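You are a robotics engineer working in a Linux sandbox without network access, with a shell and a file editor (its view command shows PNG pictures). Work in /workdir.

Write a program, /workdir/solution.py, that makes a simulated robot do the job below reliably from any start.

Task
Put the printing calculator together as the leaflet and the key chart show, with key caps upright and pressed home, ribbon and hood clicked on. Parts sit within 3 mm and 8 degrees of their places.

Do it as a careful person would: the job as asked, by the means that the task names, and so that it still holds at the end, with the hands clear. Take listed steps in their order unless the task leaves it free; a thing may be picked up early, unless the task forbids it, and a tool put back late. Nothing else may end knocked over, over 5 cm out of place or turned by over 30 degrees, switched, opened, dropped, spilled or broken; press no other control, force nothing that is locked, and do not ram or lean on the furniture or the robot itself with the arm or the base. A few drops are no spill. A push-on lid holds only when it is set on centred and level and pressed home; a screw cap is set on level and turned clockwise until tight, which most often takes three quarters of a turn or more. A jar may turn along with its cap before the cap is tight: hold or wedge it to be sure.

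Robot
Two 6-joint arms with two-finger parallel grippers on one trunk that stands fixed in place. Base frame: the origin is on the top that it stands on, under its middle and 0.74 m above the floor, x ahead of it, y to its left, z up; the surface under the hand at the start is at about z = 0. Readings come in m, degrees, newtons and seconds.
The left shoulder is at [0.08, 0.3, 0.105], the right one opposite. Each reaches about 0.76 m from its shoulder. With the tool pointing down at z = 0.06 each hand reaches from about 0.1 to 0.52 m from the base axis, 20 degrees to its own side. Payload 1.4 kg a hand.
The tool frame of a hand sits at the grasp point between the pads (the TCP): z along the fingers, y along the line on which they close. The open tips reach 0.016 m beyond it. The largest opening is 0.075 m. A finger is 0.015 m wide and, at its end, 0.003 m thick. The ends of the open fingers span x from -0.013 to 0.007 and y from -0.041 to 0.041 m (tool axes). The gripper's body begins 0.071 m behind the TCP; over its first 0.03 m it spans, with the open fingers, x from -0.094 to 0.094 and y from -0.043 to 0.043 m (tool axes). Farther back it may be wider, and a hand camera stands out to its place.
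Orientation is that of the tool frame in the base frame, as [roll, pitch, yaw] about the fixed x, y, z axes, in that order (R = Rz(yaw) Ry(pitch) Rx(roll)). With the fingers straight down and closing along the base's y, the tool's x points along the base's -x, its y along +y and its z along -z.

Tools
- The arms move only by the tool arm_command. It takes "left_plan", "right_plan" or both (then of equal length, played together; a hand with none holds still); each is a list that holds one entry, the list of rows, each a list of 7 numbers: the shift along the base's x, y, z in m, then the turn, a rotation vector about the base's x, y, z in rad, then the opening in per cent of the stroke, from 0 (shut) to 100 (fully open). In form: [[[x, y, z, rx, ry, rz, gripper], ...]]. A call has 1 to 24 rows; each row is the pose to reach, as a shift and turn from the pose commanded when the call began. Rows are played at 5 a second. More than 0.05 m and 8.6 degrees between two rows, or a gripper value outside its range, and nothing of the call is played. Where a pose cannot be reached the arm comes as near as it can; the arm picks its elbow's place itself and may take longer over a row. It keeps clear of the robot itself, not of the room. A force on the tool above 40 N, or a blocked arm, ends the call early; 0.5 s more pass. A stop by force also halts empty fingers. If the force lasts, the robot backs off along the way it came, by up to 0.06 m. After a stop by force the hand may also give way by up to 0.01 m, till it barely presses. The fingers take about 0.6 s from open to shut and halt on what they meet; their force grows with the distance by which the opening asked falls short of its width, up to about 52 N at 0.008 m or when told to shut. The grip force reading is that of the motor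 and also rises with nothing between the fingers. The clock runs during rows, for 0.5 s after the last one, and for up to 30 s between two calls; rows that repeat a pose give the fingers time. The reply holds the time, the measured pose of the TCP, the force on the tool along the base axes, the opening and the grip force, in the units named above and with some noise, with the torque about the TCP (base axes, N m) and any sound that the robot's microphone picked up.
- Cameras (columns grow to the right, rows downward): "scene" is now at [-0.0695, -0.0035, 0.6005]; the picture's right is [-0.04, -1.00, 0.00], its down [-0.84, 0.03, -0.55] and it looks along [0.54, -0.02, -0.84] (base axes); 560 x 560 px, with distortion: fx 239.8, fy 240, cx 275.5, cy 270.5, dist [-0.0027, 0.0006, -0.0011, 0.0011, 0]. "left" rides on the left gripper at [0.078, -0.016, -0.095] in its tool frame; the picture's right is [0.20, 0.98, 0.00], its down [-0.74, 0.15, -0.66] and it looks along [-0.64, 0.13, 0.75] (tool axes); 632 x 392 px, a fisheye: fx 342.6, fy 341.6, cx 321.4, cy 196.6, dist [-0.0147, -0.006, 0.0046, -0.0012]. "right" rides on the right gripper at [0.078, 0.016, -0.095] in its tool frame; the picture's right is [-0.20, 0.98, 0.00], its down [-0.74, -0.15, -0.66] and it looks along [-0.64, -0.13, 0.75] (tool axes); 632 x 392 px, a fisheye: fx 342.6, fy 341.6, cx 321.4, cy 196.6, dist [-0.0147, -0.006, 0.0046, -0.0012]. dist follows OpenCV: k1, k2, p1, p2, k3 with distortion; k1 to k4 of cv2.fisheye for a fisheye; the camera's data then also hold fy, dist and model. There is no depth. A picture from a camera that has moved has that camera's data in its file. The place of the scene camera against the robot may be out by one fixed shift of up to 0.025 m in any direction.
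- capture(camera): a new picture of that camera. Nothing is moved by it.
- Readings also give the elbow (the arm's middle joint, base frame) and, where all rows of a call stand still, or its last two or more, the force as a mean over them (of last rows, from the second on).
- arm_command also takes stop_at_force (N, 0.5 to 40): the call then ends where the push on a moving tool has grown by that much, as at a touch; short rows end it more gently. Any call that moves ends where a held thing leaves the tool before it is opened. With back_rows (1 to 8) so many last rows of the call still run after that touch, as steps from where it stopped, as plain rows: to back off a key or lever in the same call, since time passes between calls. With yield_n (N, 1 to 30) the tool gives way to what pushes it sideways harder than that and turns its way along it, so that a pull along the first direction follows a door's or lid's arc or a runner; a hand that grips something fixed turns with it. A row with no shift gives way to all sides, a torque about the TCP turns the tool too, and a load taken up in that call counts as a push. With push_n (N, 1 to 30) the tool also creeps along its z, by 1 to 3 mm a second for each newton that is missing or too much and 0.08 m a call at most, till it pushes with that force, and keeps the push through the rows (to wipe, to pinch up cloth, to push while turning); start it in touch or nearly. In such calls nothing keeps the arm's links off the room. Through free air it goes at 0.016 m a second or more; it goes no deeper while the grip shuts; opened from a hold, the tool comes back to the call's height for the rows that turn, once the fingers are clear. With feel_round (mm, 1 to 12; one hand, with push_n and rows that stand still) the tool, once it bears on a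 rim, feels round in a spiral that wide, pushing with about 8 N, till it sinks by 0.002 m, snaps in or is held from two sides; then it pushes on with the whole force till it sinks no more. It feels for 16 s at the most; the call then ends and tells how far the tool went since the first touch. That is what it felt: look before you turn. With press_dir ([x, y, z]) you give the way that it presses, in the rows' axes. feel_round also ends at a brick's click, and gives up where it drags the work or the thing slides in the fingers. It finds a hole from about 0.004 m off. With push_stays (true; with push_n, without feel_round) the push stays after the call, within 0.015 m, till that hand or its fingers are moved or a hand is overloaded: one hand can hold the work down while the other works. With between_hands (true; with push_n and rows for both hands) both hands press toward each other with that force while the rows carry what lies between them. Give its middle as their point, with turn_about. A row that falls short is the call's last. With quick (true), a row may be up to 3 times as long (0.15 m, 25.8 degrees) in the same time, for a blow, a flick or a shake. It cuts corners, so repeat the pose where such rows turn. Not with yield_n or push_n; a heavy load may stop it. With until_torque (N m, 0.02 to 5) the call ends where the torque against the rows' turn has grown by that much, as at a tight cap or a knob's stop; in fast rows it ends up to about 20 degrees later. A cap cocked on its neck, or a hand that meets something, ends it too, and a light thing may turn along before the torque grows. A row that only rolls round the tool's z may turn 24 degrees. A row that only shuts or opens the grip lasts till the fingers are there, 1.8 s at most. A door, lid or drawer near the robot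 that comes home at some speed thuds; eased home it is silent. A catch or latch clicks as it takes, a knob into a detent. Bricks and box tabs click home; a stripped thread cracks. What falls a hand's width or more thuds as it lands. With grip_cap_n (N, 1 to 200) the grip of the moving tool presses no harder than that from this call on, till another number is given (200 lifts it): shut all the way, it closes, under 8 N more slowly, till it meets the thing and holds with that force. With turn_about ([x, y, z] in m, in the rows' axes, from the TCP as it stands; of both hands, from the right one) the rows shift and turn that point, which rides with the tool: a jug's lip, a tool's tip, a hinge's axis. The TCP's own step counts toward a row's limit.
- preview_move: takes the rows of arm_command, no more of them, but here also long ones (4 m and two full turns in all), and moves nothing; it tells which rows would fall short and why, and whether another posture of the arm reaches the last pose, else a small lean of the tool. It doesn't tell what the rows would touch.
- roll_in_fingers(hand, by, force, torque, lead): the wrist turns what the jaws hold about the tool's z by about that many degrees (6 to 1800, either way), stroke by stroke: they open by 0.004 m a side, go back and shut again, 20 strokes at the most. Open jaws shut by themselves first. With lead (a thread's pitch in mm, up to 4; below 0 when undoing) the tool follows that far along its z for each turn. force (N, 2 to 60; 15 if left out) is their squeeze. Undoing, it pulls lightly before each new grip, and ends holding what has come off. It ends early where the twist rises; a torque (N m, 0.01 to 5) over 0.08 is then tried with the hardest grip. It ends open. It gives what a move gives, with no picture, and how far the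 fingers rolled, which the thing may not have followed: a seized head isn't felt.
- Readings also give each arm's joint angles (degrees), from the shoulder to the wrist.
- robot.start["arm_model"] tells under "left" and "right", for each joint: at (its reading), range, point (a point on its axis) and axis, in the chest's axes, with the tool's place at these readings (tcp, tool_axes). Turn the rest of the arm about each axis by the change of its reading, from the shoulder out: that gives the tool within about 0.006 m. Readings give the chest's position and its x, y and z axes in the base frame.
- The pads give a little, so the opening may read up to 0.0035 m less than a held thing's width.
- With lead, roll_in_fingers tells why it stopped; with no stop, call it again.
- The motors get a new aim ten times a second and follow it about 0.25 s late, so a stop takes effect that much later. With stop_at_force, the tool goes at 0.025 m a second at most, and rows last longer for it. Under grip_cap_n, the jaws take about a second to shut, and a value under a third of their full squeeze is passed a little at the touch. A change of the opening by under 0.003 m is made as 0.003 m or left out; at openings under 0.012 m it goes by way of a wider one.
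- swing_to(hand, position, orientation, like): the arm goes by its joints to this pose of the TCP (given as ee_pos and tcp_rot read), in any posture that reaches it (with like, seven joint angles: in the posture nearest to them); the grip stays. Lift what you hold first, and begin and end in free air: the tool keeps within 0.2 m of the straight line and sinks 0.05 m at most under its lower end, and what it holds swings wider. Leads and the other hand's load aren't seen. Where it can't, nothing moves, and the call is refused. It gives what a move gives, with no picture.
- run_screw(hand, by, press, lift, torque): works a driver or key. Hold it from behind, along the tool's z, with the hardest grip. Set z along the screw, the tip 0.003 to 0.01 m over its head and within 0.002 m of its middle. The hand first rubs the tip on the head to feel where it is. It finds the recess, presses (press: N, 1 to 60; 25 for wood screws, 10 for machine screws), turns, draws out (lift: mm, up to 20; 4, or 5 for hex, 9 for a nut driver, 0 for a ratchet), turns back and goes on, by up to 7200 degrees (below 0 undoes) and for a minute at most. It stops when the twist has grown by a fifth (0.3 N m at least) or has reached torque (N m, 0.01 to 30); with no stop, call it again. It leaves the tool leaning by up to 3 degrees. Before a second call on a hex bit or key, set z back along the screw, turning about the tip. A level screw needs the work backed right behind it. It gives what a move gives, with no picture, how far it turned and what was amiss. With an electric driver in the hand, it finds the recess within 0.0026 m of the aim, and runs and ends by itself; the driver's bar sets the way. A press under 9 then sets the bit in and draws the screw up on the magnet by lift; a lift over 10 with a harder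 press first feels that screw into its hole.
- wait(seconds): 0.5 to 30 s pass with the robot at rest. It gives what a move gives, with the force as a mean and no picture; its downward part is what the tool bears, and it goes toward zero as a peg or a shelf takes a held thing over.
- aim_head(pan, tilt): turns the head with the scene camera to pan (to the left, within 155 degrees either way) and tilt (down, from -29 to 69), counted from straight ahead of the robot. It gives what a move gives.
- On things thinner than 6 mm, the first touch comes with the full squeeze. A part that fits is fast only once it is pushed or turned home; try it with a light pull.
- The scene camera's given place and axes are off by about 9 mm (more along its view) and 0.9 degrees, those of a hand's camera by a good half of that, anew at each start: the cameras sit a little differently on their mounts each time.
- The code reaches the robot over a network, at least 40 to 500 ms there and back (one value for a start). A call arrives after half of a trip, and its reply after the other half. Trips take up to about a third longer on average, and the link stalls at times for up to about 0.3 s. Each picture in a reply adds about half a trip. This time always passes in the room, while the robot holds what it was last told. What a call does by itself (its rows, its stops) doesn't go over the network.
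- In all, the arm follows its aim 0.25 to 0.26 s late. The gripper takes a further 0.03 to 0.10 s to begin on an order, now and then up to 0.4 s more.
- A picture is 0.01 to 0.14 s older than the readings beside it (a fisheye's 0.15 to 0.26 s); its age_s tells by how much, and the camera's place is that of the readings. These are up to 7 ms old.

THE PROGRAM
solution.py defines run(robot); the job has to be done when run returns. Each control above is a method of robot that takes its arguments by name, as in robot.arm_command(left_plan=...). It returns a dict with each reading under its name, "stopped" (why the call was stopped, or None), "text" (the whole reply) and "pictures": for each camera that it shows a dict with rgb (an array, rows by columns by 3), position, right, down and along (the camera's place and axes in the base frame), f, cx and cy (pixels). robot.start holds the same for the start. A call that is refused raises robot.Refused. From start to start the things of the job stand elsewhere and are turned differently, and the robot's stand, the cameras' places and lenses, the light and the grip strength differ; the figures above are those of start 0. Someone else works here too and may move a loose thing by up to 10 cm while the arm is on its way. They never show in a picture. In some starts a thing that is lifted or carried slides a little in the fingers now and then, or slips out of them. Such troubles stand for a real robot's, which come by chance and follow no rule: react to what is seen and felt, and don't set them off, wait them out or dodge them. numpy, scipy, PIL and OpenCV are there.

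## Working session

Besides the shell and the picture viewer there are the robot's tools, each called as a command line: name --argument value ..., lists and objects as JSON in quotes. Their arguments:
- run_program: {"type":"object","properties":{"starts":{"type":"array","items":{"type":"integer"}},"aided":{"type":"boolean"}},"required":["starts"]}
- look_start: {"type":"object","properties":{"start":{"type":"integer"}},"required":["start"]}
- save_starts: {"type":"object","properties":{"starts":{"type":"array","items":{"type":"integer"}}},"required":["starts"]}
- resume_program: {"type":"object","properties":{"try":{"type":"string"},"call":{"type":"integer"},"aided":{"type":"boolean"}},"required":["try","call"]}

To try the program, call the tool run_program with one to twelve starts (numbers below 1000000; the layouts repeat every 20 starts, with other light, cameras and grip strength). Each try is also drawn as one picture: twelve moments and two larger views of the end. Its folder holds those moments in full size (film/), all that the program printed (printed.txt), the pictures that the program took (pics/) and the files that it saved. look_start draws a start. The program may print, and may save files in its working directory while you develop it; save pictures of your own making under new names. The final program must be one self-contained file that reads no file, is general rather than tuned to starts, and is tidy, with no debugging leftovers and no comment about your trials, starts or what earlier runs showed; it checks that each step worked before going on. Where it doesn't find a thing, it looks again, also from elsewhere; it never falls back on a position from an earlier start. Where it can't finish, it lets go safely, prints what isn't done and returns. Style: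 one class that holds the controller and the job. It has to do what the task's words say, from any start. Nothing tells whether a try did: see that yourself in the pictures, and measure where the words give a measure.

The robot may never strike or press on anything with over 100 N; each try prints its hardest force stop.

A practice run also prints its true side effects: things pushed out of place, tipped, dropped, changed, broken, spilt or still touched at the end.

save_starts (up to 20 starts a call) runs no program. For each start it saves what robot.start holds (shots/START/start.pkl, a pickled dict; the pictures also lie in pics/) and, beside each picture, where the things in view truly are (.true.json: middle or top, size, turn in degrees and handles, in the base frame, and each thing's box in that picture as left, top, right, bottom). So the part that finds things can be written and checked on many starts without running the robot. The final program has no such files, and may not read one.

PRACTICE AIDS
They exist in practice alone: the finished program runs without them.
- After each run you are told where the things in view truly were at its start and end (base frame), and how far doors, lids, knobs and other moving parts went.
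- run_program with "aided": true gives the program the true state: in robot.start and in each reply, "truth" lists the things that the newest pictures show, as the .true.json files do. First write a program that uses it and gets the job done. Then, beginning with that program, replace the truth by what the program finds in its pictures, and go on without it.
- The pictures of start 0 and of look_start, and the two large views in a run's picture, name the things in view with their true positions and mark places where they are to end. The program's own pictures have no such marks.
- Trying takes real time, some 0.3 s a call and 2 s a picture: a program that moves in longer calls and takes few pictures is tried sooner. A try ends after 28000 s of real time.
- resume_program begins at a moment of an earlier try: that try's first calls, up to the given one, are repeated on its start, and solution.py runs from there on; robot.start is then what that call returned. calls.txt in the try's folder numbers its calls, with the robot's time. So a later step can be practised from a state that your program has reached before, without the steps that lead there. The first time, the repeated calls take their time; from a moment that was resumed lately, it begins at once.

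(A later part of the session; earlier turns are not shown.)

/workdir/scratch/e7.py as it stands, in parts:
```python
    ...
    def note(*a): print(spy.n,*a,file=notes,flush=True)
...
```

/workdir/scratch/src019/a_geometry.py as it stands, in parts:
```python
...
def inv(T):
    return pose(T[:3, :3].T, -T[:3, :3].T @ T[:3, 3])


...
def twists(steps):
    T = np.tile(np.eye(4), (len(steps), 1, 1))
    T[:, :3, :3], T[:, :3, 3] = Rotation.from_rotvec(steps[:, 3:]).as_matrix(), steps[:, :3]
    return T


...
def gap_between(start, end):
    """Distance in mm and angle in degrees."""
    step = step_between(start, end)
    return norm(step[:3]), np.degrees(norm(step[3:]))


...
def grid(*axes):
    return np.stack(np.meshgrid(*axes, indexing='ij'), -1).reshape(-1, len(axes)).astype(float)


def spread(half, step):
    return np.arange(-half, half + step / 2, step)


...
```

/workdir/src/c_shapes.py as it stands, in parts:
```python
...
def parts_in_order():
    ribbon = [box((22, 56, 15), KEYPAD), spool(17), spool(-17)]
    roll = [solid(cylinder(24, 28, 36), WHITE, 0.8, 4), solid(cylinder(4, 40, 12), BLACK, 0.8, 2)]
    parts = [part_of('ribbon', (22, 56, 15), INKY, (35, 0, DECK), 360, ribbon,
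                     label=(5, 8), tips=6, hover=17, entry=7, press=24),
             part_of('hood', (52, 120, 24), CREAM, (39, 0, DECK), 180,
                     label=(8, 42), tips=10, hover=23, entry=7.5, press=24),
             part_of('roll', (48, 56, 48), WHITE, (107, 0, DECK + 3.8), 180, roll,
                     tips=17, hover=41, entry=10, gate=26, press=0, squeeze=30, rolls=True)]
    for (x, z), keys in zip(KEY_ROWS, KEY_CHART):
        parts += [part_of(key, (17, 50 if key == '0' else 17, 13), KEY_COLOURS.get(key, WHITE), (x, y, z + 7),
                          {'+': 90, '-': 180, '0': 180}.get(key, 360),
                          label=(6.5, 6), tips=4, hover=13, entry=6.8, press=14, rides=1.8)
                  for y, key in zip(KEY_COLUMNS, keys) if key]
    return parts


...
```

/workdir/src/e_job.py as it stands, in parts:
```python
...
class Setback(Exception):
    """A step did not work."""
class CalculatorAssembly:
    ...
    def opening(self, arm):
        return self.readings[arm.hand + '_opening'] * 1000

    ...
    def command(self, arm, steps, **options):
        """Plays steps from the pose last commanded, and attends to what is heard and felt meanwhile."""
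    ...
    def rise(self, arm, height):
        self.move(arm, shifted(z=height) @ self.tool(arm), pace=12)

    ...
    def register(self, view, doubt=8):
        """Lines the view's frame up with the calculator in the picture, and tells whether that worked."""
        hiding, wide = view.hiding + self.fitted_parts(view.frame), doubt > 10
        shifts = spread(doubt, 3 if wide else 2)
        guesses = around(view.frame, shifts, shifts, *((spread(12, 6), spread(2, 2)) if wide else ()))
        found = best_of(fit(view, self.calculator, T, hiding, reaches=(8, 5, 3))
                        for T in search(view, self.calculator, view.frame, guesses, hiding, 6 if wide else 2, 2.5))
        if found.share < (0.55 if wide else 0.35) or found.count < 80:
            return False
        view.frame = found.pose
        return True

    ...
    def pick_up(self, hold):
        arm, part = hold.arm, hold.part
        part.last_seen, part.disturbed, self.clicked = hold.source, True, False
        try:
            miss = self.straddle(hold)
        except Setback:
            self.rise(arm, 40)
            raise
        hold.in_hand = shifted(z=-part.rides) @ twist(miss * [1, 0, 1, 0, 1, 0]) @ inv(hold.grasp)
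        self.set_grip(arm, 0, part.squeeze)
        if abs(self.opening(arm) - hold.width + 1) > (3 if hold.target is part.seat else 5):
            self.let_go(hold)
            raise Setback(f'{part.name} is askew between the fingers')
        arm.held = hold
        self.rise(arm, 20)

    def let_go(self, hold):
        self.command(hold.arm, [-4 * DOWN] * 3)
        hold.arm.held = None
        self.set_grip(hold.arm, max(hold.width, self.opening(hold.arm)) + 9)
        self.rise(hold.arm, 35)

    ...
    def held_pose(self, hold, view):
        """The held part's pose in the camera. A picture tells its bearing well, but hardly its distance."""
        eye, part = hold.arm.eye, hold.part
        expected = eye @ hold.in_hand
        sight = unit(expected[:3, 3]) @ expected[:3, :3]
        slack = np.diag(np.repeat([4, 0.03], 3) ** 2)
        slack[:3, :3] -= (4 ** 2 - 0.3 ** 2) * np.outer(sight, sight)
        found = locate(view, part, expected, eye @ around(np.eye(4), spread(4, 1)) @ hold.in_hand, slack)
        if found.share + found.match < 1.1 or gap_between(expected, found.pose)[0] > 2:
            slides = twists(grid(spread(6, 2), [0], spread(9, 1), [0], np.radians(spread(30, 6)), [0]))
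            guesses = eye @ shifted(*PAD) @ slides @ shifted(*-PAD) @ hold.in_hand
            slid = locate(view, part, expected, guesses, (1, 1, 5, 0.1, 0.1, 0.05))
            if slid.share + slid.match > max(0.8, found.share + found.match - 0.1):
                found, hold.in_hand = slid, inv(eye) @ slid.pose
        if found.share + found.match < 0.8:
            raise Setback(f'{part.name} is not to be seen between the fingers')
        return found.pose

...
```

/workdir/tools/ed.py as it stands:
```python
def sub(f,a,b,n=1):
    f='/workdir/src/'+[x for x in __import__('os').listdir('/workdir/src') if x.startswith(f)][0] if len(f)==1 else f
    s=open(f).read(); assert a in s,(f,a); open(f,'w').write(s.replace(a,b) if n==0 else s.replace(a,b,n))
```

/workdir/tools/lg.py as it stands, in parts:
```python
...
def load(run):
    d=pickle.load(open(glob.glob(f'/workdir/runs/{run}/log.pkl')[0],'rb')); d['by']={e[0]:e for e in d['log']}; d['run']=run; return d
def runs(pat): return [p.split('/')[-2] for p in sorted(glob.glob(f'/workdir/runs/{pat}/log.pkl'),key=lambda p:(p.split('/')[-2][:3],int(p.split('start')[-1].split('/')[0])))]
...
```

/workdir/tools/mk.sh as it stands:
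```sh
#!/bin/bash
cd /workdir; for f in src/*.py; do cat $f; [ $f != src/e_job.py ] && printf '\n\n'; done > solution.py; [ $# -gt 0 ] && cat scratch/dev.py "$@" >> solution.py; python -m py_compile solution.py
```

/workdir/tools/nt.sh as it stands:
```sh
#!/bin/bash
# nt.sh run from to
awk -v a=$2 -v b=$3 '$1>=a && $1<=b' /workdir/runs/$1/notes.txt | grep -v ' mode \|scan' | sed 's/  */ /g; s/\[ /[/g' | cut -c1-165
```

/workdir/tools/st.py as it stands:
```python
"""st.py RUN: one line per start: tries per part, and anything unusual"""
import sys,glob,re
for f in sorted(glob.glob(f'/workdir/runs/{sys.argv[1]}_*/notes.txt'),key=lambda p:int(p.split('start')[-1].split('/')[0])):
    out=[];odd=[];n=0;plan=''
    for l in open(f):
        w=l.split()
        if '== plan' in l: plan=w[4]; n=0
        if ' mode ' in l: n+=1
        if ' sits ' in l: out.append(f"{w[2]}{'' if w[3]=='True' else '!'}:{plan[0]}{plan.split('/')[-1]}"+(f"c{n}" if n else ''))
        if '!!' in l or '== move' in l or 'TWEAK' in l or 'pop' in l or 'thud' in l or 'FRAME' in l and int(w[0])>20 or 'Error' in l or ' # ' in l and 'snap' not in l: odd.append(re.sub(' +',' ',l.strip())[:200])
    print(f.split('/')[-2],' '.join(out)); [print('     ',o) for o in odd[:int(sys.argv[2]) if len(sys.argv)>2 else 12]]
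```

```bash
cd /workdir && cat > scratch/q1.py <<'E'
import sys; sys.path.insert(0,'/workdir/tools')
from lg import *
for r in runs('01[5-9]*')+runs('02*'):
    try: d=load(r)
    except Exception as e: print(r,'ERR',e); continue
    log=d['log']
    for i,(n,name,k,rep) in enumerate(log):
        if name=='arm_command' and k.get('grip_cap_n')==30:
            hand='left' if 'left_plan' in k else 'right'
            out=[]
            for n2,name2,k2,r2 in log[i-3:i+12]:
                if name2=='arm_command': out.append('%d:%.1f/%.0f'%(n2,r2[hand+'_opening']*1000,r2[hand+'_grasp_force']))
            print(r,hand[0],' '.join(out))
    load.cache_clear()
E
python scratch/q1.py; tools/nt.sh 022_start110 70 100
```

```text
015_start0 r 73:72.3/0 74:72.3/0 76:47.4/30 77:47.4/31 78:47.4/30 80:47.4/30 82:47.4/31 84:47.4/30 86:47.4/31
015_start2 r 70:72.3/0 72:47.5/29 73:47.5/29 74:47.5/29 76:47.5/28 78:47.5/28 80:47.5/28 82:47.5/29 83:57.6/0
015_start3 l 99:71.9/0 100:71.9/0 102:47.5/28 103:47.5/28 104:47.5/28 106:47.5/27 108:47.5/28 110:47.5/28 112:47.5/28
015_start5 r 67:72.5/0 68:72.5/0 70:47.7/30 71:47.7/30 72:47.7/30 74:47.7/30 76:47.4/30 78:47.4/30 80:47.4/30 81:57.3/0
015_start14 r 74:72.4/0 75:72.4/0 77:47.6/30 78:47.6/29 79:47.6/30 81:47.6/30 83:47.6/30 85:47.6/29 87:47.6/30
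017_start2 r 79:72.3/0 81:47.5/26 82:47.5/26 83:47.5/27 85:47.5/27 87:47.5/27 89:47.5/26 91:47.5/26
017_start2 r 106:72.5/0 107:72.5/0 109:47.5/27 110:47.5/26 111:47.5/27 113:47.5/27 115:47.5/26 117:47.5/27 119:47.5/26 120:57.6/0
017_start3 l 106:72.1/0 107:72.1/0 109:47.5/28 110:47.5/28 111:47.5/28 113:47.5/28 115:47.5/28 117:47.5/28 119:47.5/28 120:57.5/0
017_start4 r 74:72.2/0 76:47.5/27 77:47.5/27 78:47.3/28 80:47.3/28 82:47.3/28 84:47.3/28 86:47.3/27
017_start6 r 129:72.3/0 130:72.3/0 132:47.6/29 133:47.6/29 134:47.6/29 136:47.6/29 138:47.6/30 140:47.6/29 142:47.6/30 143:57.6/0
017_start7 r 78:72.3/0 79:72.3/0 81:47.4/30 82:47.4/30 83:47.4/31 85:47.4/30 87:47.4/30 89:47.4/30 91:47.4/30 92:57.6/0
017_start8 r 76:72.3/0 77:72.3/0 79:47.6/27 80:47.6/26 81:47.6/26 83:47.6/26 85:47.6/27 87:47.6/27 89:47.6/26 90:57.7/0
017_start9 l 130:72.5/0 132:47.5/29 133:47.5/29 134:47.5/29 136:47.5/30 138:47.5/30 140:47.5/30 142:47.5/30
017_start14 r 69:72.4/0 70:72.4/0 72:47.6/29 73:47.6/29 74:47.6/30 76:47.6/30 78:47.6/29 80:47.6/30 82:47.6/29 83:57.5/0
019_start2 r 85:72.3/0 87:47.5/26 88:47.5/27 89:47.5/26 91:47.5/26 93:47.5/26 95:47.5/27 97:47.5/27
019_start3 l 87:72.2/0 89:47.5/26 90:47.5/26 91:47.5/27 93:47.5/27 95:47.5/26 97:47.5/26 99:47.5/27 100:57.5/0
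019_start7 r 76:72.3/0 77:72.3/0 79:47.4/30 80:47.4/30 81:47.4/30 83:47.4/30 85:47.4/31 87:47.4/31 89:47.4/30
019_start9 l 79:71.8/0 80:71.8/0 82:47.6/26 83:47.6/27 84:47.6/27 86:47.6/26 88:47.6/26 90:47.6/27 92:47.6/27 93:57.6/0
021_start0 r 79:72.3/0 81:47.7/26 82:47.7/27 83:47.7/26 85:47.7/27 87:47.7/27 89:47.7/27 91:47.7/27 92:57.6/0
021_start1 r 118:72.0/0 120:47.5/26 121:47.5/26 122:47.5/26 124:47.5/27 126:47.5/26 128:47.5/26 130:47.5/26
021_start6 r 80:72.2/0 81:72.2/0 83:47.5/26 84:47.5/27 85:47.5/27 87:47.5/27 89:47.5/27 91:47.5/27 93:47.5/27 94:57.5/0
021_start14 r 131:72.4/0 133:47.6/30 134:47.6/30 135:47.6/29 137:47.6/30 139:47.6/30 141:47.6/30 143:47.6/30
022_start105 r 94:72.4/0 95:72.4/0 97:47.5/30 98:47.5/30 99:47.5/30 101:47.5/30 103:47.5/31 105:47.5/30 107:47.5/31 108:57.4/0
022_start110 r 78:72.3/0 79:72.3/0 81:47.5/30 82:45.9/30 83:22.4/0 85:0.3/0 88:0.3/0 91:0.3/0
022_start111 r 76:72.5/0 77:72.5/0 79:47.4/31 80:47.4/31 81:47.4/30 83:47.4/31 85:47.4/31 87:47.4/31 89:47.4/31 90:57.5/0
022_start112 r 89:72.2/0 91:47.4/26 92:47.4/26 93:47.0/32 95:47.0/32 97:47.0/32 99:47.0/31 101:47.0/31
022_start113 l 115:72.2/0 117:47.7/26 118:47.7/26 119:47.7/26 121:47.7/26 123:47.7/26 125:47.7/25 127:47.7/25 128:57.7/0
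022_start114 r 128:72.6/0 129:72.6/0 131:47.5/29 132:47.5/30 133:47.5/29 135:47.5/29 137:47.5/29 139:47.5/30 141:47.5/29
73 sits hood True [0.1 0.05 0.24 -0.13 0.18 -0.24] q 0.78 0.90 reg 0.68 642
75 == plan roll r90/10 spare 24 merit 38 [-8.74 -189.65 28.05] [0. 0. 0.04]
82 picked q 0.66 0.66 [-2.12 -0.57 -0.35] 45.9
83 # arm_command stopped in row 13 (right hand): the held thing left the tool; the commanded pose is now the measured one ['stopped in row 13 (right hand): the held 
83 !! set_on roll has slipped out of the fingers
86 suspects [[-34.0, 13.0, 69.0]]
92 tumbled 0.27 0.41 [-43.19 24.76 65.63] [2.24 -0.49 0.94]
95 suspects [[59.0, 158.0, 26.0]]
```

```bash
cd /workdir && cat > scratch/q2.py <<'E'
import sys; sys.path.insert(0,'/workdir/tools')
from lg import *
for r,rng in (('022_start110',range(75,87)),('022_start111',range(73,83)),('022_start112',range(86,96))):
    d=load(r); print(r)
    for n in rng:
        _,name,k,rep=d['by'][n]
        if name=='arm_command':
            t=[x for x in rep.get('truth',[]) if x['name'].startswith('paper') and 'tray' not in x['name']]
            print(n,name,len(k['right_plan'][0]),np.array(rep['right_ee_pos'])*1000,rep['right_tcp_rot'],'F',rep['right_ft_force'],'T',rep['right_torque'],round(rep['right_opening']*1000,1),[ (x['centre'],x['foot_top_z'],x.get('tilt')) for x in t])
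        else:
            t=[x for x in rep.get('truth',[]) if x['name'].startswith('paper') and 'tray' not in x['name']]
            print(n,name,t)
E
python scratch/q2.py; python tools/sv.py 022_start110 77,80,85,88
```

```text
022_start110
75 preview_move [{'name': 'paper roll', 'centre': [0.34, -0.235, 0.028], 'size': [0.08, 0.048, 0.048], 'yaw': -90.0, 'tilt': 0, 'foot_top_z': [0.004, 0.052]}]
76 arm_command 10 [ 340.  -244.9   87.6] [-170.3, 8.7, -89.9] F [-1.3, 0.1, 0.8] T [0.0, 0.0, 0.03] 72.3 [([0.34, -0.235, 0.028], [0.004, 0.052], 0)]
77 capture [{'name': 'paper roll', 'centre': [0.34, -0.235, 0.028], 'size': [0.08, 0.048, 0.048], 'yaw': -90.0, 'tilt': 0, 'foot_top_z': [0.004, 0.052]}]
78 arm_command 2 [ 340.1 -244.3   84.7] [-170.3, 8.4, -90.5] F [-0.7, -0.8, 0.7] T [0.0, 0.0, 0.01] 72.3 [([0.34, -0.235, 0.028], [0.004, 0.052], 0)]
79 arm_command 8 [ 339.6 -242.8   32.7] [-170.4, 8.4, -90.5] F [-0.5, -0.1, 0.3] T [0.02, 0.0, 0.01] 72.3 [([0.34, -0.235, 0.028], [0.004, 0.052], 0)]
80 capture [{'name': 'paper roll', 'centre': [0.34, -0.235, 0.028], 'size': [0.08, 0.048, 0.048], 'yaw': -90.0, 'tilt': 0, 'foot_top_z': [0.004, 0.052]}]
81 arm_command 4 [ 339.  -242.3   31. ] [-170.7, 8.3, -90.4] F [0.2, 0.2, 0.0] T [-0.01, 0.0, 0.01] 47.5 [([0.341, -0.235, 0.028], [0.004, 0.052], 0)]
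82 arm_command 3 [ 336.6 -243.9   47.6] [-171.4, 8.0, -90.7] F [-0.4, -0.4, -1.5] T [0.0, 0.0, 0.0] 45.9 [([0.341, -0.237, 0.029], [0.001, 0.057], 10)]
83 arm_command 16 [444.6 -88.4 136.5] [-169.0, 7.7, -90.1] F [1.3, 0.6, 0.1] T [0.01, 0.04, 0.02] 22.4 [([0.457, -0.169, 0.035], [0.0, 0.07], 152)]
84 preview_move [{'name': 'paper roll', 'centre': [0.457, -0.169, 0.035], 'size': [0.08, 0.048, 0.048], 'yaw': 128.0, 'tilt': 152, 'foot_top_z': [0.0, 0.07]}]
85 arm_command 17 [383.3 -53.8 126.6] [174.8, 6.8, 177.9] F [1.4, 0.0, 0.9] T [-0.01, 0.0, 0.0] 0.3 [([0.457, -0.169, 0.035], [0.0, 0.07], 152)]
86 capture [{'name': 'paper roll', 'centre': [0.457, -0.169, 0.035], 'size': [0.08, 0.048, 0.048], 'yaw': 128.0, 'tilt': 152, 'foot_top_z': [0.0, 0.07]}]
022_start111
73 preview_move [{'name': 'paper roll', 'centre': [0.34, -0.185, 0.028], 'size': [0.08, 0.048, 0.048], 'yaw': -90.0, 'tilt': 0, 'foot_top_z': [0.004, 0.052]}]
74 arm_command 10 [ 336.6 -192.    85.9] [-170.2, 18.6, -85.7] F [-0.8, -0.4, -0.2] T [-0.01, 0.03, -0.02] 72.5 [([0.34, -0.185, 0.028], [0.004, 0.052], 0)]
75 capture [{'name': 'paper roll', 'centre': [0.34, -0.185, 0.028], 'size': [0.08, 0.048, 0.048], 'yaw': -90.0, 'tilt': 0, 'foot_top_z': [0.004, 0.052]}]
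76 arm_command 2 [ 338.1 -191.4   82.1] [-170.6, 18.5, -85.9] F [-0.3, -0.2, -0.1] T [0.01, 0.01, -0.03] 72.5 [([0.34, -0.185, 0.028], [0.004, 0.052], 0)]
77 arm_command 8 [ 343.9 -190.7   35.6] [-169.6, 19.0, -85.8] F [2.1, 1.3, 0.7] T [-0.04, 0.03, -0.02] 72.5 [([0.34, -0.185, 0.028], [0.004, 0.052], 0)]
78 capture [{'name': 'paper roll', 'centre': [0.34, -0.185, 0.028], 'size': [0.08, 0.048, 0.048], 'yaw': -90.0, 'tilt': 0, 'foot_top_z': [0.004, 0.052]}]
79 arm_command 4 [ 343.  -190.9   34.7] [-169.8, 19.0, -85.9] F [-1.1, -0.8, 1.4] T [0.03, -0.02, 0.0] 47.4 [([0.342, -0.185, 0.029], [0.003, 0.054], 3)]
80 arm_command 3 [ 340.7 -191.9   48.6] [-170.7, 18.7, -86.2] F [-0.9, 0.0, -1.4] T [0.01, -0.04, -0.01] 47.4 [([0.34, -0.186, 0.042], [0.016, 0.068], 4)]
81 arm_command 16 [459.8  -8.  139. ] [-169.2, 18.5, -85.4] F [-1.9, -1.2, -2.2] T [0.0, -0.01, 0.03] 47.4 [([0.46, 0.0, 0.132], [0.107, 0.158], 3)]
82 capture [{'name': 'paper roll', 'centre': [0.46, 0.0, 0.132], 'size': [0.08, 0.048, 0.048], 'yaw': -90.0, 'tilt': 3, 'foot_top_z': [0.107, 0.158]}]
022_start112
86 capture [{'name': 'paper roll', 'centre': [0.34, -0.185, 0.028], 'size': [0.08, 0.048, 0.048], 'yaw': -90.0, 'tilt': 0, 'foot_top_z': [0.004, 0.052]}]
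87 arm_command 2 [ 337.  -188.3   31.6] [-169.2, 19.5, -86.3] F [0.1, -0.9, 0.6] T [0.03, 0.01, 0.01] 72.2 [([0.34, -0.185, 0.028], [0.004, 0.052], 0)]
88 capture [{'name': 'paper roll', 'centre': [0.34, -0.185, 0.028], 'size': [0.08, 0.048, 0.048], 'yaw': -90.0, 'tilt': 0, 'foot_top_z': [0.004, 0.052]}]
89 arm_command 2 [ 338.1 -189.4   35.2] [-168.8, 19.0, -86.0] F [-0.7, -0.3, -0.5] T [-0.02, 0.04, 0.02] 72.2 [([0.34, -0.185, 0.028], [0.004, 0.052], 0)]
90 capture [{'name': 'paper roll', 'centre': [0.34, -0.185, 0.028], 'size': [0.08, 0.048, 0.048], 'yaw': -90.0, 'tilt': 0, 'foot_top_z': [0.004, 0.052]}]
91 arm_command 4 [ 338.3 -189.4   36.4] [-168.8, 18.9, -86.0] F [-0.3, -0.3, -0.7] T [0.01, -0.01, 0.01] 47.4 [([0.34, -0.185, 0.028], [0.004, 0.052], 0)]
92 arm_command 3 [ 337.5 -189.5   53.1] [-169.4, 18.7, -85.9] F [3.2, -0.3, -0.7] T [-0.02, -0.01, 0.02] 47.4 [([0.339, -0.185, 0.044], [0.019, 0.069], 1)]
93 arm_command 15 [458.   -8.4 140.9] [-168.1, 18.9, -86.0] F [0.2, -0.9, -0.7] T [-0.01, 0.02, 0.02] 47.0 [([0.46, -0.003, 0.127], [0.102, 0.152], 2)]
94 capture [{'name': 'paper roll', 'centre': [0.46, -0.003, 0.127], 'size': [0.08, 0.048, 0.048], 'yaw': -90.0, 'tilt': 2, 'foot_top_z': [0.102, 0.152]}]
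95 arm_command 24 [452.3  -4.3 127.8] [-163.7, 18.8, -85.1] F [0.6, 0.9, 0.8] T [0.02, -0.02, -0.02] 47.0 [([0.455, 0.002, 0.114], [0.089, 0.139], 2)]
```

View /workdir/scratch/o.png

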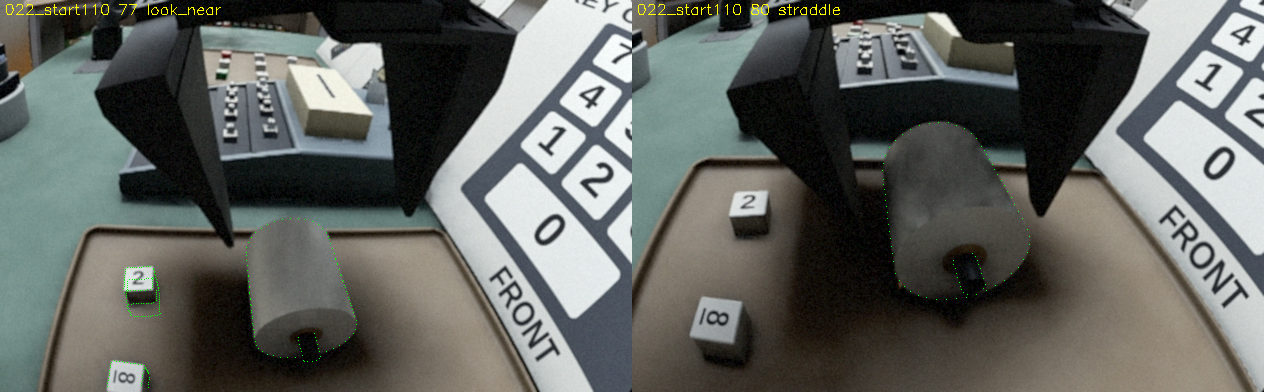

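```bash
cd /workdir && grep -l "left the tool" runs/*/notes.txt runs/*/printed.txt runs/*/calls.txt 2>/dev/null; for f in runs/*/notes.txt; do grep -H -B4 "left the tool" $f | cut -c1-200; done; for f in runs/01[5-9]*/notes.txt runs/02*/notes.txt; do grep -H "FRAME" $f | awk '$1 !~ /:[0-9]$/' | cut -c1-140; done
```

```text
runs/015_start5/notes.txt
runs/021_start14/notes.txt
runs/021_start6/notes.txt
runs/022_start110/notes.txt
runs/021_start14/printed.txt
runs/015_start5/notes.txt-389 == plan 2 ('right', array([ 0.  , 10.  ,  0.  , 19.36,  1.42])) [ -93.78 -170.42    9.7 ] [ 0.   0.  96.6]
runs/015_start5/notes.txt-392 scan 2:0.89
runs/015_start5/notes.txt-397 picked q 0.74 0.90 [-1.12 -0.31  0.05] 16.3
runs/015_start5/notes.txt-399   off [ 2.32 -1.   27.56 -0.47 -0.17 -0.14] slid [-0.3  -0.34 -0.31  0.04] q 0.86 0.86 reg 0.63 473 F [0.6, 1.5, -0.3]
runs/015_start5/notes.txt:400    # arm_command stopped in row 22 (right hand): the held thing left the tool; the commanded pose is now the measured one ['stopped in row 22 (right hand): the held thing
runs/021_start14/notes.txt-576 tumbled 0.37 0.51 [  90.24 -116.86    5.12] [ 25.75 -81.84  63.1 ]
runs/021_start14/notes.txt-582 tumbled 0.35 0.62 [  -2.75 -114.74   11.92] [-138.91  -89.91 -136.19]
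runs/021_start14/notes.txt-586 scan 0:0.88 3:0.57
runs/021_start14/notes.txt-586 suspects [[-121.0, 25.0, 23.0], [-104.0, -104.0, 10.0], [-88.0, 13.0, 47.0], [-26.0, 74.0, 54.0], [-53.0, -61.0, 46.0], [-51.0, -36.0, 44.0], [-24.0, -26.0, 52.0], [-85.
runs/021_start14/notes.txt:592    # arm_command stopped in row 4 (right hand): the held thing left the tool; the commanded pose is now the measured one ['stopped in row 4 (right hand): the held thing 
runs/021_start14/notes.txt:592 !! approach stopped in row 4 (right hand): the held thing left the tool; the commanded pose is now the measured one
runs/021_start6/notes.txt-162   off [-0.34 -1.38 11.97  0.61 -0.93  0.23] inhand [-0.91  0.55 -0.32  0.23] q 0.89 0.85 reg 0.73 546 F [0.9, -0.3, -0.5]
runs/021_start6/notes.txt-163   mode c
runs/021_start6/notes.txt-164   off [-0.25 -0.97  4.93 -0.1  -0.21 -0.03] inhand [-0.99  0.54 -0.34  0.41] q 0.91 0.81 reg 0.72 548 F [0.8, -1.2, 7.0]
runs/021_start6/notes.txt-164   felt [-1.38 -1.18  6.  ]
runs/021_start6/notes.txt:165    # arm_command stopped in row 7 (left hand): the held thing left the tool; the commanded pose is now the measured one ['stopped in row 7 (left hand): the held thing lef
runs/022_start110/notes.txt-73 sits hood True [ 0.1   0.05  0.24 -0.13  0.18 -0.24] q 0.78 0.90 reg 0.68 642
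runs/022_start110/notes.txt-75 == plan roll r90/10 spare 24 merit 38 [  -8.74 -189.65   28.05] [0.   0.   0.04]
runs/022_start110/notes.txt-77 scan 8:0.90 2:0.91 roll:0.67
runs/022_start110/notes.txt-82 picked q 0.66 0.66 [-2.12 -0.57 -0.35] 45.9
runs/022_start110/notes.txt:83    # arm_command stopped in row 13 (right hand): the held thing left the tool; the commanded pose is now the measured one ['stopped in row 13 (right hand): the held thin
runs/019_start9/notes.txt:463 FRAME [ 2.7  -1.73 -3.79] [-3.16  0.21 -0.59]
runs/022_start110/notes.txt:227 FRAME [ 3.13 -8.76  2.37] [-1.48 -0.34 -0.22]
runs/022_start110/notes.txt:231 FRAME [-1.44 -4.76  3.91] [-1.69  0.21 -0.04]
runs/022_start110/notes.txt:366 FRAME [-1.32 14.15  0.24] [ 0.55 -0.1   0.36]
runs/022_start110/notes.txt:400 FRAME [-0.59 -0.48  7.32] [ 0.03 -0.02  0.04]
runs/022_start110/notes.txt:560 FRAME [  1.64 -10.11   3.33] [-1.78 -0.24 -0.29]
runs/022_start110/notes.txt:564 FRAME [ 4.75 -5.42  2.67] [-2.06 -1.59 -2.54]
runs/022_start110/notes.txt:573 FRAME [-6.36 16.78  0.73] [0.98 0.02 2.84]
```

```bash
cd /workdir && python tools/st.py 022 30; python tools/st.py 019
```

```text
022_start105 ribbon:r20c1 hood:r20c1 roll:r20c1 7:l0c1 8:r20c1 9:l10c1 -:l20c3 4:l10c1 5:l10c1 6:r10c1 +:l10c1 1:l10c1 2:r10c1 3:l10c1 T:l20c1 0:l10c2
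      361 !! pick_up T does not lie between the fingers
022_start110 ribbon:r10c1 hood:r20c1
      83 # arm_command stopped in row 13 (right hand): the held thing left the tool; the commanded pose is now the measured one ['stopped in row 13 (right hand): the held thing left the tool; the commanded 
      83 !! set_on roll has slipped out of the fingers
      212 == move roll r-90/0 spare 24 merit 22 [ 29.88 -145.42 27.95] [ 0. 0. 93.09] tool 3/0 -> 90/0 at [ 30. -245. 28.] left 0
      227 FRAME [ 3.13 -8.76 2.37] [-1.48 -0.34 -0.22]
      231 FRAME [-1.44 -4.76 3.91] [-1.69 0.21 -0.04]
      357 == move roll None [ 106.28 -108.13 26.35] [ 0. 0. 37.99] None
      366 FRAME [-1.32 14.15 0.24] [ 0.55 -0.1 0.36]
      397 !! approach roll is not to be found within reach
      400 FRAME [-0.59 -0.48 7.32] [ 0.03 -0.02 0.04]
      560 FRAME [ 1.64 -10.11 3.33] [-1.78 -0.24 -0.29]
      564 FRAME [ 4.75 -5.42 2.67] [-2.06 -1.59 -2.54]
      573 FRAME [-6.36 16.78 0.73] [0.98 0.02 2.84]
      587 !! approach roll is not to be found within reach
022_start111 ribbon:r20c1 hood:r20c1 roll:r20c1 7:l10c1 8:r20c2 9:l20c1 -:l20c1 4:l10c1 5:l10c2 6:r10c1 +:l20c1 1:l10c1 2:r10c1 3:l10c1 T:l10c1 0:l10c1
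022_start112 ribbon:r20c2 hood:r20c1 roll:r20c1 7:l10c6 8:r20c1 9:l20c1 -:l20c1 4:l10c1 5:l10c2 6:r10c1 +:l20c2 1:l10c1 2:r10c2 3:l10c2 T:l10c1 0:l10c1
022_start113 ribbon:r30c1 hood:r30c1 roll:l5c1 7:l0c1 8:r30c1 9:l10c2 -:l10c1 4:l10c1 5:l10c1 6:r20c2 +:l10c2 1:l10c1 2:r20c1 3:l10c2 T:l10c1 0:l20c1
022_start114 ribbon:r10c1 hood:r10c1 roll:r0c1 7:r20c2 8:r10c1 9:l30c2 -:l30c1 4:l10c1 5:l20c1 6:r10c2 +:l30c2 1:l10c1 2:r10c1 3:l20c2 T:r20c2 0:l10c1
019_start2 ribbon:r10c3 hood:r10c1 roll:r10c2 7:l0c1 8:r10c1 9:l10c1 -:l10c1 4:l10c1 5:l10c1 6:r0c1 +:l10c1 1:l10c1 2:r0c1 3:l10c1 T:l10c1 0:l10c1
      364 !! set_on 2 does not go onto its mount
019_start3 ribbon:r30c1 hood:r30c1 roll:l10c1 7:l0c1 8:r30c6 9:l10c2 -:l10c1 4:l10c2 5:l10c2 6:r20c2 +:l10c1 1:l10c1 2:r20c3 3:l10c1 T:l10c1 0:l0c3
019_start7 ribbon:r10c1 hood:r10c1 roll:r20c3 7:l0c1 8:r10c1 9:l10c1 -:l10c1 4:l10c1 5:l10c1 6:r0c1 +:l10c1 1:l10c2 2:r10c1 3:l10c1 T:l10c1 0:l0c1
019_start9 ribbon:r30c1 hood:r30c1 roll:l10c1 7:l0c1 8:r30c1 9:l10c1 -:l10c2 4:l10c2 5:l10c1 6:r20c2 +:l10c1 1:l10c1 2:r20c1 3:l10c1 T:l10c1 0!:l0c2 0:l0c2
      427 !! set_on 0 does not go onto its mount
      463 FRAME [ 2.7 -1.73 -3.79] [-3.16 0.21 -0.59]
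```

```bash
cd /workdir && cat > scratch/q3.py <<'E'
import sys; sys.path.insert(0,'/workdir/tools')
from lg import *
R=[]
for r in runs('019*')+runs('022*'):
    d=load(r)
    for m in d['views']:
        if m['by'] in('look_near','watch') and 'found' in m and m['n']>30:
            f=m['found']; a=inv(m['kin'])@m['eye']; b=inv(f.pose)@m['eye']
            di,an=gap_between(a,b); R.append((r,m['n'],m['by'],f.share,f.count,di,an,a[:3,3].round()))
    load.cache_clear()
import pickle; pickle.dump(R,open('scratch/q3.pkl','wb'))
for by in ('look_near','watch'):
    A=np.array([x[3:7] for x in R if x[2]==by]); print(by,len(A)); print(np.percentile(A,[1,5,25,50,75,95,99],axis=0))
for x in R:
    if x[5]>4 or x[6]>1.5 or x[3]<0.5: print(*x[:3],'%.2f %d %.1f %.1f'%x[3:7],x[7])
E
python scratch/q3.py
```

```text
look_near 198
[[  0.41  89.04   0.17   0.07]
 [  0.49 163.45   0.25   0.11]
 [  0.6  371.     0.5    0.18]
 [  0.66 466.5    0.94   0.25]
 [  0.7  569.75   1.37   0.41]
 [  0.78 788.95   2.85   0.92]
 [  0.8  899.12  11.98   3.01]]
watch 568
[[  0.5  212.37   0.2    0.05]
 [  0.54 234.1    0.31   0.09]
 [  0.63 405.75   0.55   0.18]
 [  0.68 472.     0.79   0.26]
 [  0.74 551.25   1.06   0.36]
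 [  0.84 656.65   1.57   0.61]
 [  0.88 714.32   2.35   0.93]]
019_start2 451 watch 0.49 240 1.2 0.5 [-106.   21.   52.]
019_start2 456 look_near 0.49 325 1.0 0.7 [-108.   21.   81.]
019_start3 92 watch 0.88 461 4.3 0.6 [105.  -2. 140.]
019_start7 396 look_near 0.50 220 2.9 2.1 [-106.   21.   76.]
019_start9 463 look_near 0.53 247 6.8 3.2 [-104.   21.   79.]
019_start9 469 look_near 0.49 310 2.2 0.4 [-102.   22.   99.]
022_start105 403 watch 0.50 252 1.8 0.9 [-105.   21.   55.]
022_start105 405 watch 0.46 221 1.7 0.9 [-106.   21.   50.]
022_start105 410 look_near 0.46 295 1.4 0.6 [-108.   24.   78.]
022_start110 227 look_near 0.41 111 9.3 1.5 [ 109. -121.   93.]
022_start110 231 look_near 0.53 99 7.3 1.7 [ 103. -114.   87.]
022_start110 363 look_near 0.39 58 8.0 2.5 [ 108. -111.   96.]
022_start110 366 look_near 0.73 626 14.0 0.7 [ 108. -108.   92.]
022_start110 560 look_near 0.44 109 10.7 1.8 [ 108. -117.   94.]
022_start110 564 look_near 0.49 96 11.9 3.7 [ 104. -113.   87.]
022_start110 570 look_near 0.16 21 2.8 2.2 [ 107. -103.   98.]
022_start110 573 look_near 0.71 650 20.9 3.0 [ 110. -102.   93.]
022_start111 370 watch 0.50 247 0.5 0.4 [-105.   20.   49.]
022_start112 411 look_near 0.50 327 1.5 0.8 [-104.   21.   80.]
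022_start113 417 watch 0.48 325 0.8 0.5 [-106.   22.   76.]
022_start113 419 watch 0.50 313 0.7 0.4 [-106.   21.   64.]
022_start113 421 watch 0.43 244 1.4 0.5 [-108.   21.   50.]
022_start113 426 look_near 0.41 290 1.1 0.9 [-108.   23.   78.]
022_start114 237 look_near 0.49 169 1.8 0.4 [-11. -47. 107.]
022_start114 323 look_near 0.42 132 1.4 0.2 [-43. -41.  95.]
022_start114 432 watch 0.46 230 0.9 0.6 [-106.   22.   55.]
022_start114 437 look_near 0.47 330 1.2 0.6 [-106.   22.   87.]
```

```bash
cd /workdir && cat > scratch/q4.py <<'E'
import re,glob,numpy as np
num=lambda s:np.array([float(x) for x in re.findall(r'-?\d+\.?\d*(?:e-?\d+)?',s)])
for f in sorted(glob.glob('runs/01[7-9]*/notes.txt')+glob.glob('runs/02*/notes.txt')):
    out=[];name=None
    for l in open(f):
        w=l.split()
        if '== plan' in l: name=w[3]; last=None
        if ' picked ' in l: p=num(l.split('[')[1].split(']')[0]); last=np.array([p[0],0,p[1],p[2]]); k=0
        if ' inhand ' in l and last is not None:
            v=num(l.split('inhand')[1].split(']')[0]); d=v-last
            if abs(d[2])>2 or abs(d[0])>2.5 or abs(d[3])>4: out.append(f'{w[0]}:{name}#{k} {d.round(1)}')
            last=v;k+=1
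    print(f.split('/')[1],'; '.join(out))
E
python scratch/q4.py | cut -c1-400
```

```text
017_start14 
017_start2 
017_start3 
017_start4 
017_start6 
017_start7 
017_start8 
017_start9 
019_start2 90:roll#0 [ 1.4 -0.1  3.4 -1.6]; 297:1#0 [-0.7 -0.  -2.2 -1.8]
019_start3 143:8#3 [ 1.4  0.7 -2.   0.2]; 174:9#3 [ 1.8 -0.5 -3.  -0.9]; 218:4#3 [ 1.7 -0.6 -2.7 -0.3]; 240:5#3 [ 1.6 -0.1 -2.6 -0.4]; 327:2#3 [ 1.7  0.1 -2.4 -0.4]
019_start7 301:1#3 [ 1.6 -0.5 -2.6 -0.7]
019_start9 201:4#4 [ 1.4 -0.4 -2.2 -0.7]; 247:6#4 [ 1.9  0.7 -2.9 -1. ]; 313:2#0 [-1.3  0.1 -2.   0.7]; 458:0#4 [ 1.1 -0.5 -2.5 -0.6]
021_start0 84:roll#0 [-1.1 -0.1 -2.2  0.1]; 156:9#3 [ 2.  -0.6 -2.5  0.3]; 206:4#3 [ 2.1 -0.5 -2.7 -2.3]
021_start1 225:-#3 [-2.2  0.2  3.1 -0.9]
021_start14 193:8#4 [ 2.3  0.8 -3.4 -2. ]; 197:8#6 [-2.3 -0.8  3.4  0.8]; 203:8#8 [ 1.6  0.5 -2.2  1.6]; 207:8#10 [-1.6 -0.4  2.1 -0.8]; 215:8#12 [ 2.2  0.7 -3.   1.4]; 217:8#13 [-2.3 -0.6  3.1 -1. ]; 263:9#9 [ 2.2 -1.  -3.   0.8]
021_start6 253:-#3 [ 1.4 -0.6 -2.3  0. ]
022_start105 196:-#4 [-1.5  0.5  2.5  0.2]
022_start110 
022_start111 222:5#3 [ 1.9 -0.6 -3.4 -0.8]
022_start112 70:hood#0 [ 1.7 -0.2  2.1 -0.3]; 94:roll#0 [ 1.8 -0.7  5.1  0.4]; 128:7#4 [ 2.2 -0.3 -3.3 -1.3]; 130:7#5 [ 3.2  0.1 -2.5 -0.7]; 132:7#6 [-3.3 -0.2  2.7  0.4]; 134:7#7 [-2.1  0.3  3.1  0.9]; 292:+#3 [-2.  -0.1  2.8  0.5]
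022_start113 192:9#3 [ 1.6 -0.8 -2.6 -0.9]; 281:6#4 [ 1.4  0.3 -2.1  0.5]; 368:3#3 [ 1.5 -0.7 -2.4 -0.6]
022_start114 134:roll#0 [-0.3  0.4  3.  -0.5]; 318:+#3 [-2.4 -0.2  3.   0.3]; 426:0#0 [ 0.9 -0.1  4.  -0.9]
```

```bash
cd /workdir && cat tools/ed.py && cp -r src scratch/src022 && cat > scratch/q5.py <<'E'
import sys; sys.path.insert(0,'/workdir/tools')
from lg import *
for r in runs('019*')+runs('022*'):
    d=load(r); out=[]
    for m in d['views']:
        if m['by']=='calibrate_arm' and 'found' in m:
            f=m['found']; di,an=gap_between(inv(m['kin']),inv(f.pose)); out.append('%s %.2f/%d %.0f/%.1f'%(m['hand'][0],f.share,f.count,di,an))
    print(r,' | '.join(out)); load.cache_clear()
E
python scratch/q5.py
```

```text
def sub(f,a,b,n=1):
    f='/workdir/src/'+[x for x in __import__('os').listdir('/workdir/src') if x.startswith(f)][0] if len(f)==1 else f
    s=open(f).read(); assert a in s,(f,a); open(f,'w').write(s.replace(a,b) if n==0 else s.replace(a,b,n))
019_start2 l 0.78/967 5/3.7 | l 0.75/837 4/0.2 | l 0.65/796 2/0.4 | r 0.86/1023 9/2.9 | r 0.78/842 0/0.4 | r 0.65/804 2/0.3
019_start3 l 0.74/868 10/1.4 | l 0.77/843 1/0.2 | l 0.63/758 1/0.7 | r 0.85/1045 20/4.0 | r 0.79/912 4/0.5 | r 0.64/872 1/0.6
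019_start7 l 0.79/942 12/4.1 | l 0.79/865 1/0.4 | l 0.67/802 2/0.7 | r 0.84/1040 9/3.7 | r 0.80/948 3/0.3 | r 0.60/743 1/0.5
019_start9 l 0.78/914 13/3.5 | l 0.77/858 1/0.1 | l 0.69/809 2/0.3 | r 0.85/1069 8/5.4 | r 0.79/933 4/0.6 | r 0.67/917 1/0.7
022_start105 l 0.83/967 16/4.2 | l 0.80/878 5/0.5 | l 0.68/806 2/1.0 | r 0.84/1036 18/3.2 | r 0.78/862 1/0.3 | r 0.64/784 1/0.2
022_start110 l 0.80/969 30/2.2 | l 0.77/884 3/0.2 | l 0.65/853 0/0.5 | r 0.84/1091 25/3.8 | r 0.78/899 1/0.1 | r 0.64/853 1/0.2 | l 0.75/806 29/2.3 | l 0.73/720 2/0.2 | l 0.61/726 1/0.5 | r 0.77/911 25/4.0 | r 0.76/777 3/0.3 | r 0.63/745 1/0.6
022_start111 l 0.80/979 15/4.5 | l 0.80/895 1/0.3 | l 0.65/828 1/0.1 | r 0.85/983 12/3.7 | r 0.78/911 0/0.2 | r 0.66/883 1/0.3
022_start112 l 0.73/1043 20/4.1 | l 0.75/869 2/0.5 | l 0.68/863 2/0.4 | r 0.85/1098 11/1.8 | r 0.81/956 1/0.3 | r 0.68/909 1/0.3
022_start113 l 0.81/1034 24/1.0 | l 0.77/876 1/0.2 | l 0.66/872 1/0.4 | r 0.85/1100 18/2.5 | r 0.81/953 1/0.3 | r 0.70/965 1/0.6
022_start114 l 0.78/951 13/1.3 | l 0.76/905 1/0.3 | l 0.64/877 1/0.6 | r 0.88/1094 13/2.6 | r 0.78/882 1/0.2 | r 0.65/795 2/0.2
```

```bash
cd /workdir && python - <<'E'
import sys; sys.path.insert(0,'tools')
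from ed import sub
sub('e','''        if found.share < (0.55 if wide else 0.35) or found.count < 80:
            return False
''','''        distance, angle = gap_between(inv(view.frame), inv(found.pose))
        share, count = (0.35, 80) if distance < 5.5 and angle < 2 else (0.55, 150)
        if found.share < share or found.count < count:
            return False
''')
sub('e','''"""Lines the view's frame up with the calculator in the picture, and tells whether that worked."""''',
 '''"""Lines the view's frame up with the calculator, if it shows; a big correction needs a good match."""''')
sub('e','''        arm.held = hold
        self.rise(arm, 20)
''','''        arm.held, gripped = hold, self.opening(arm)
        self.rise(arm, max(20, shape.half[2] + 4))
        if part.rolls and self.opening(arm) < gripped - 0.6:
            self.rise(arm, -10)
            self.let_go(hold)
            raise Setback(f'{part.name} is sliding out of the fingers')
''')
sub('e','''        arm, part = hold.arm, hold.part
        part.last_seen, part.disturbed, self.clicked''','''        arm, part, shape = hold.arm, hold.part, hold.shape
        part.last_seen, part.disturbed, self.clicked''')
sub('e','''slides = twists(grid(spread(6, 2), [0], spread(9, 1), [0], np.radians(spread(30, 6)), [0]))''',
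 '''depths = spread(9, 1) * max(1, part.half[2] / 12)
            slides = twists(grid(spread(6, 2), [0], depths, [0], np.radians(spread(30, 6)), [0]))''')
sub('c','tips=17, hover=41','tips=12, hover=41')
E
cat > scratch/slip.py <<'E'
SLIPS=['roll']; STOP='7'; SALT=0; WHERE=['carry']
def tweak(job):
    spy=job.spy; rng=np.random.default_rng(int(spy.start['left_ee_pos'][0]*1e5)+SALT)
    todo=list(SLIPS or rng.choice(list('789-456+123T0'),3,replace=False)); command=job.command
    plan={str(n):(rng.choice(WHERE),rng.uniform(0.2,1)) for n in todo}
    def slipping(arm,steps,**k):
        h=arm.held; by=[f.name for f in traceback.extract_stack()]
        if h and h.part.name in plan and plan[h.part.name][0] in by:
            where,share=plan.pop(h.part.name); n=max(1,int(len(steps)*share*(0.6 if where=='creep' else 1)))
            rows=job.rows(arm,steps[:n+3] if where=='carry' else steps[:n]+steps[n-1:n]*3); wide=min(100,(h.width+8)/.75)
            for r in rows[arm.hand+'_plan'][0][-3:]: r[6]=wide
            spy.arm_command(**rows); spy.note('TWEAK slip',h.part.name,where,round(share,2))
            spy.arm_command(**{arm.hand+'_plan':[[[0,0,.03,0,0,0,wide]]*2]})
            return command(arm,[np.zeros(6)]*8)
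        return command(arm,steps,**k)
    job.command=slipping
    install=job.install
    def stop(part):
        if part.name==STOP: raise KeyboardInterrupt
        return install(part)
    job.install=stop
MAXCALLS=450
E
tools/mk.sh scratch/e7.py scratch/slip.py
```

```text
(no output)
```

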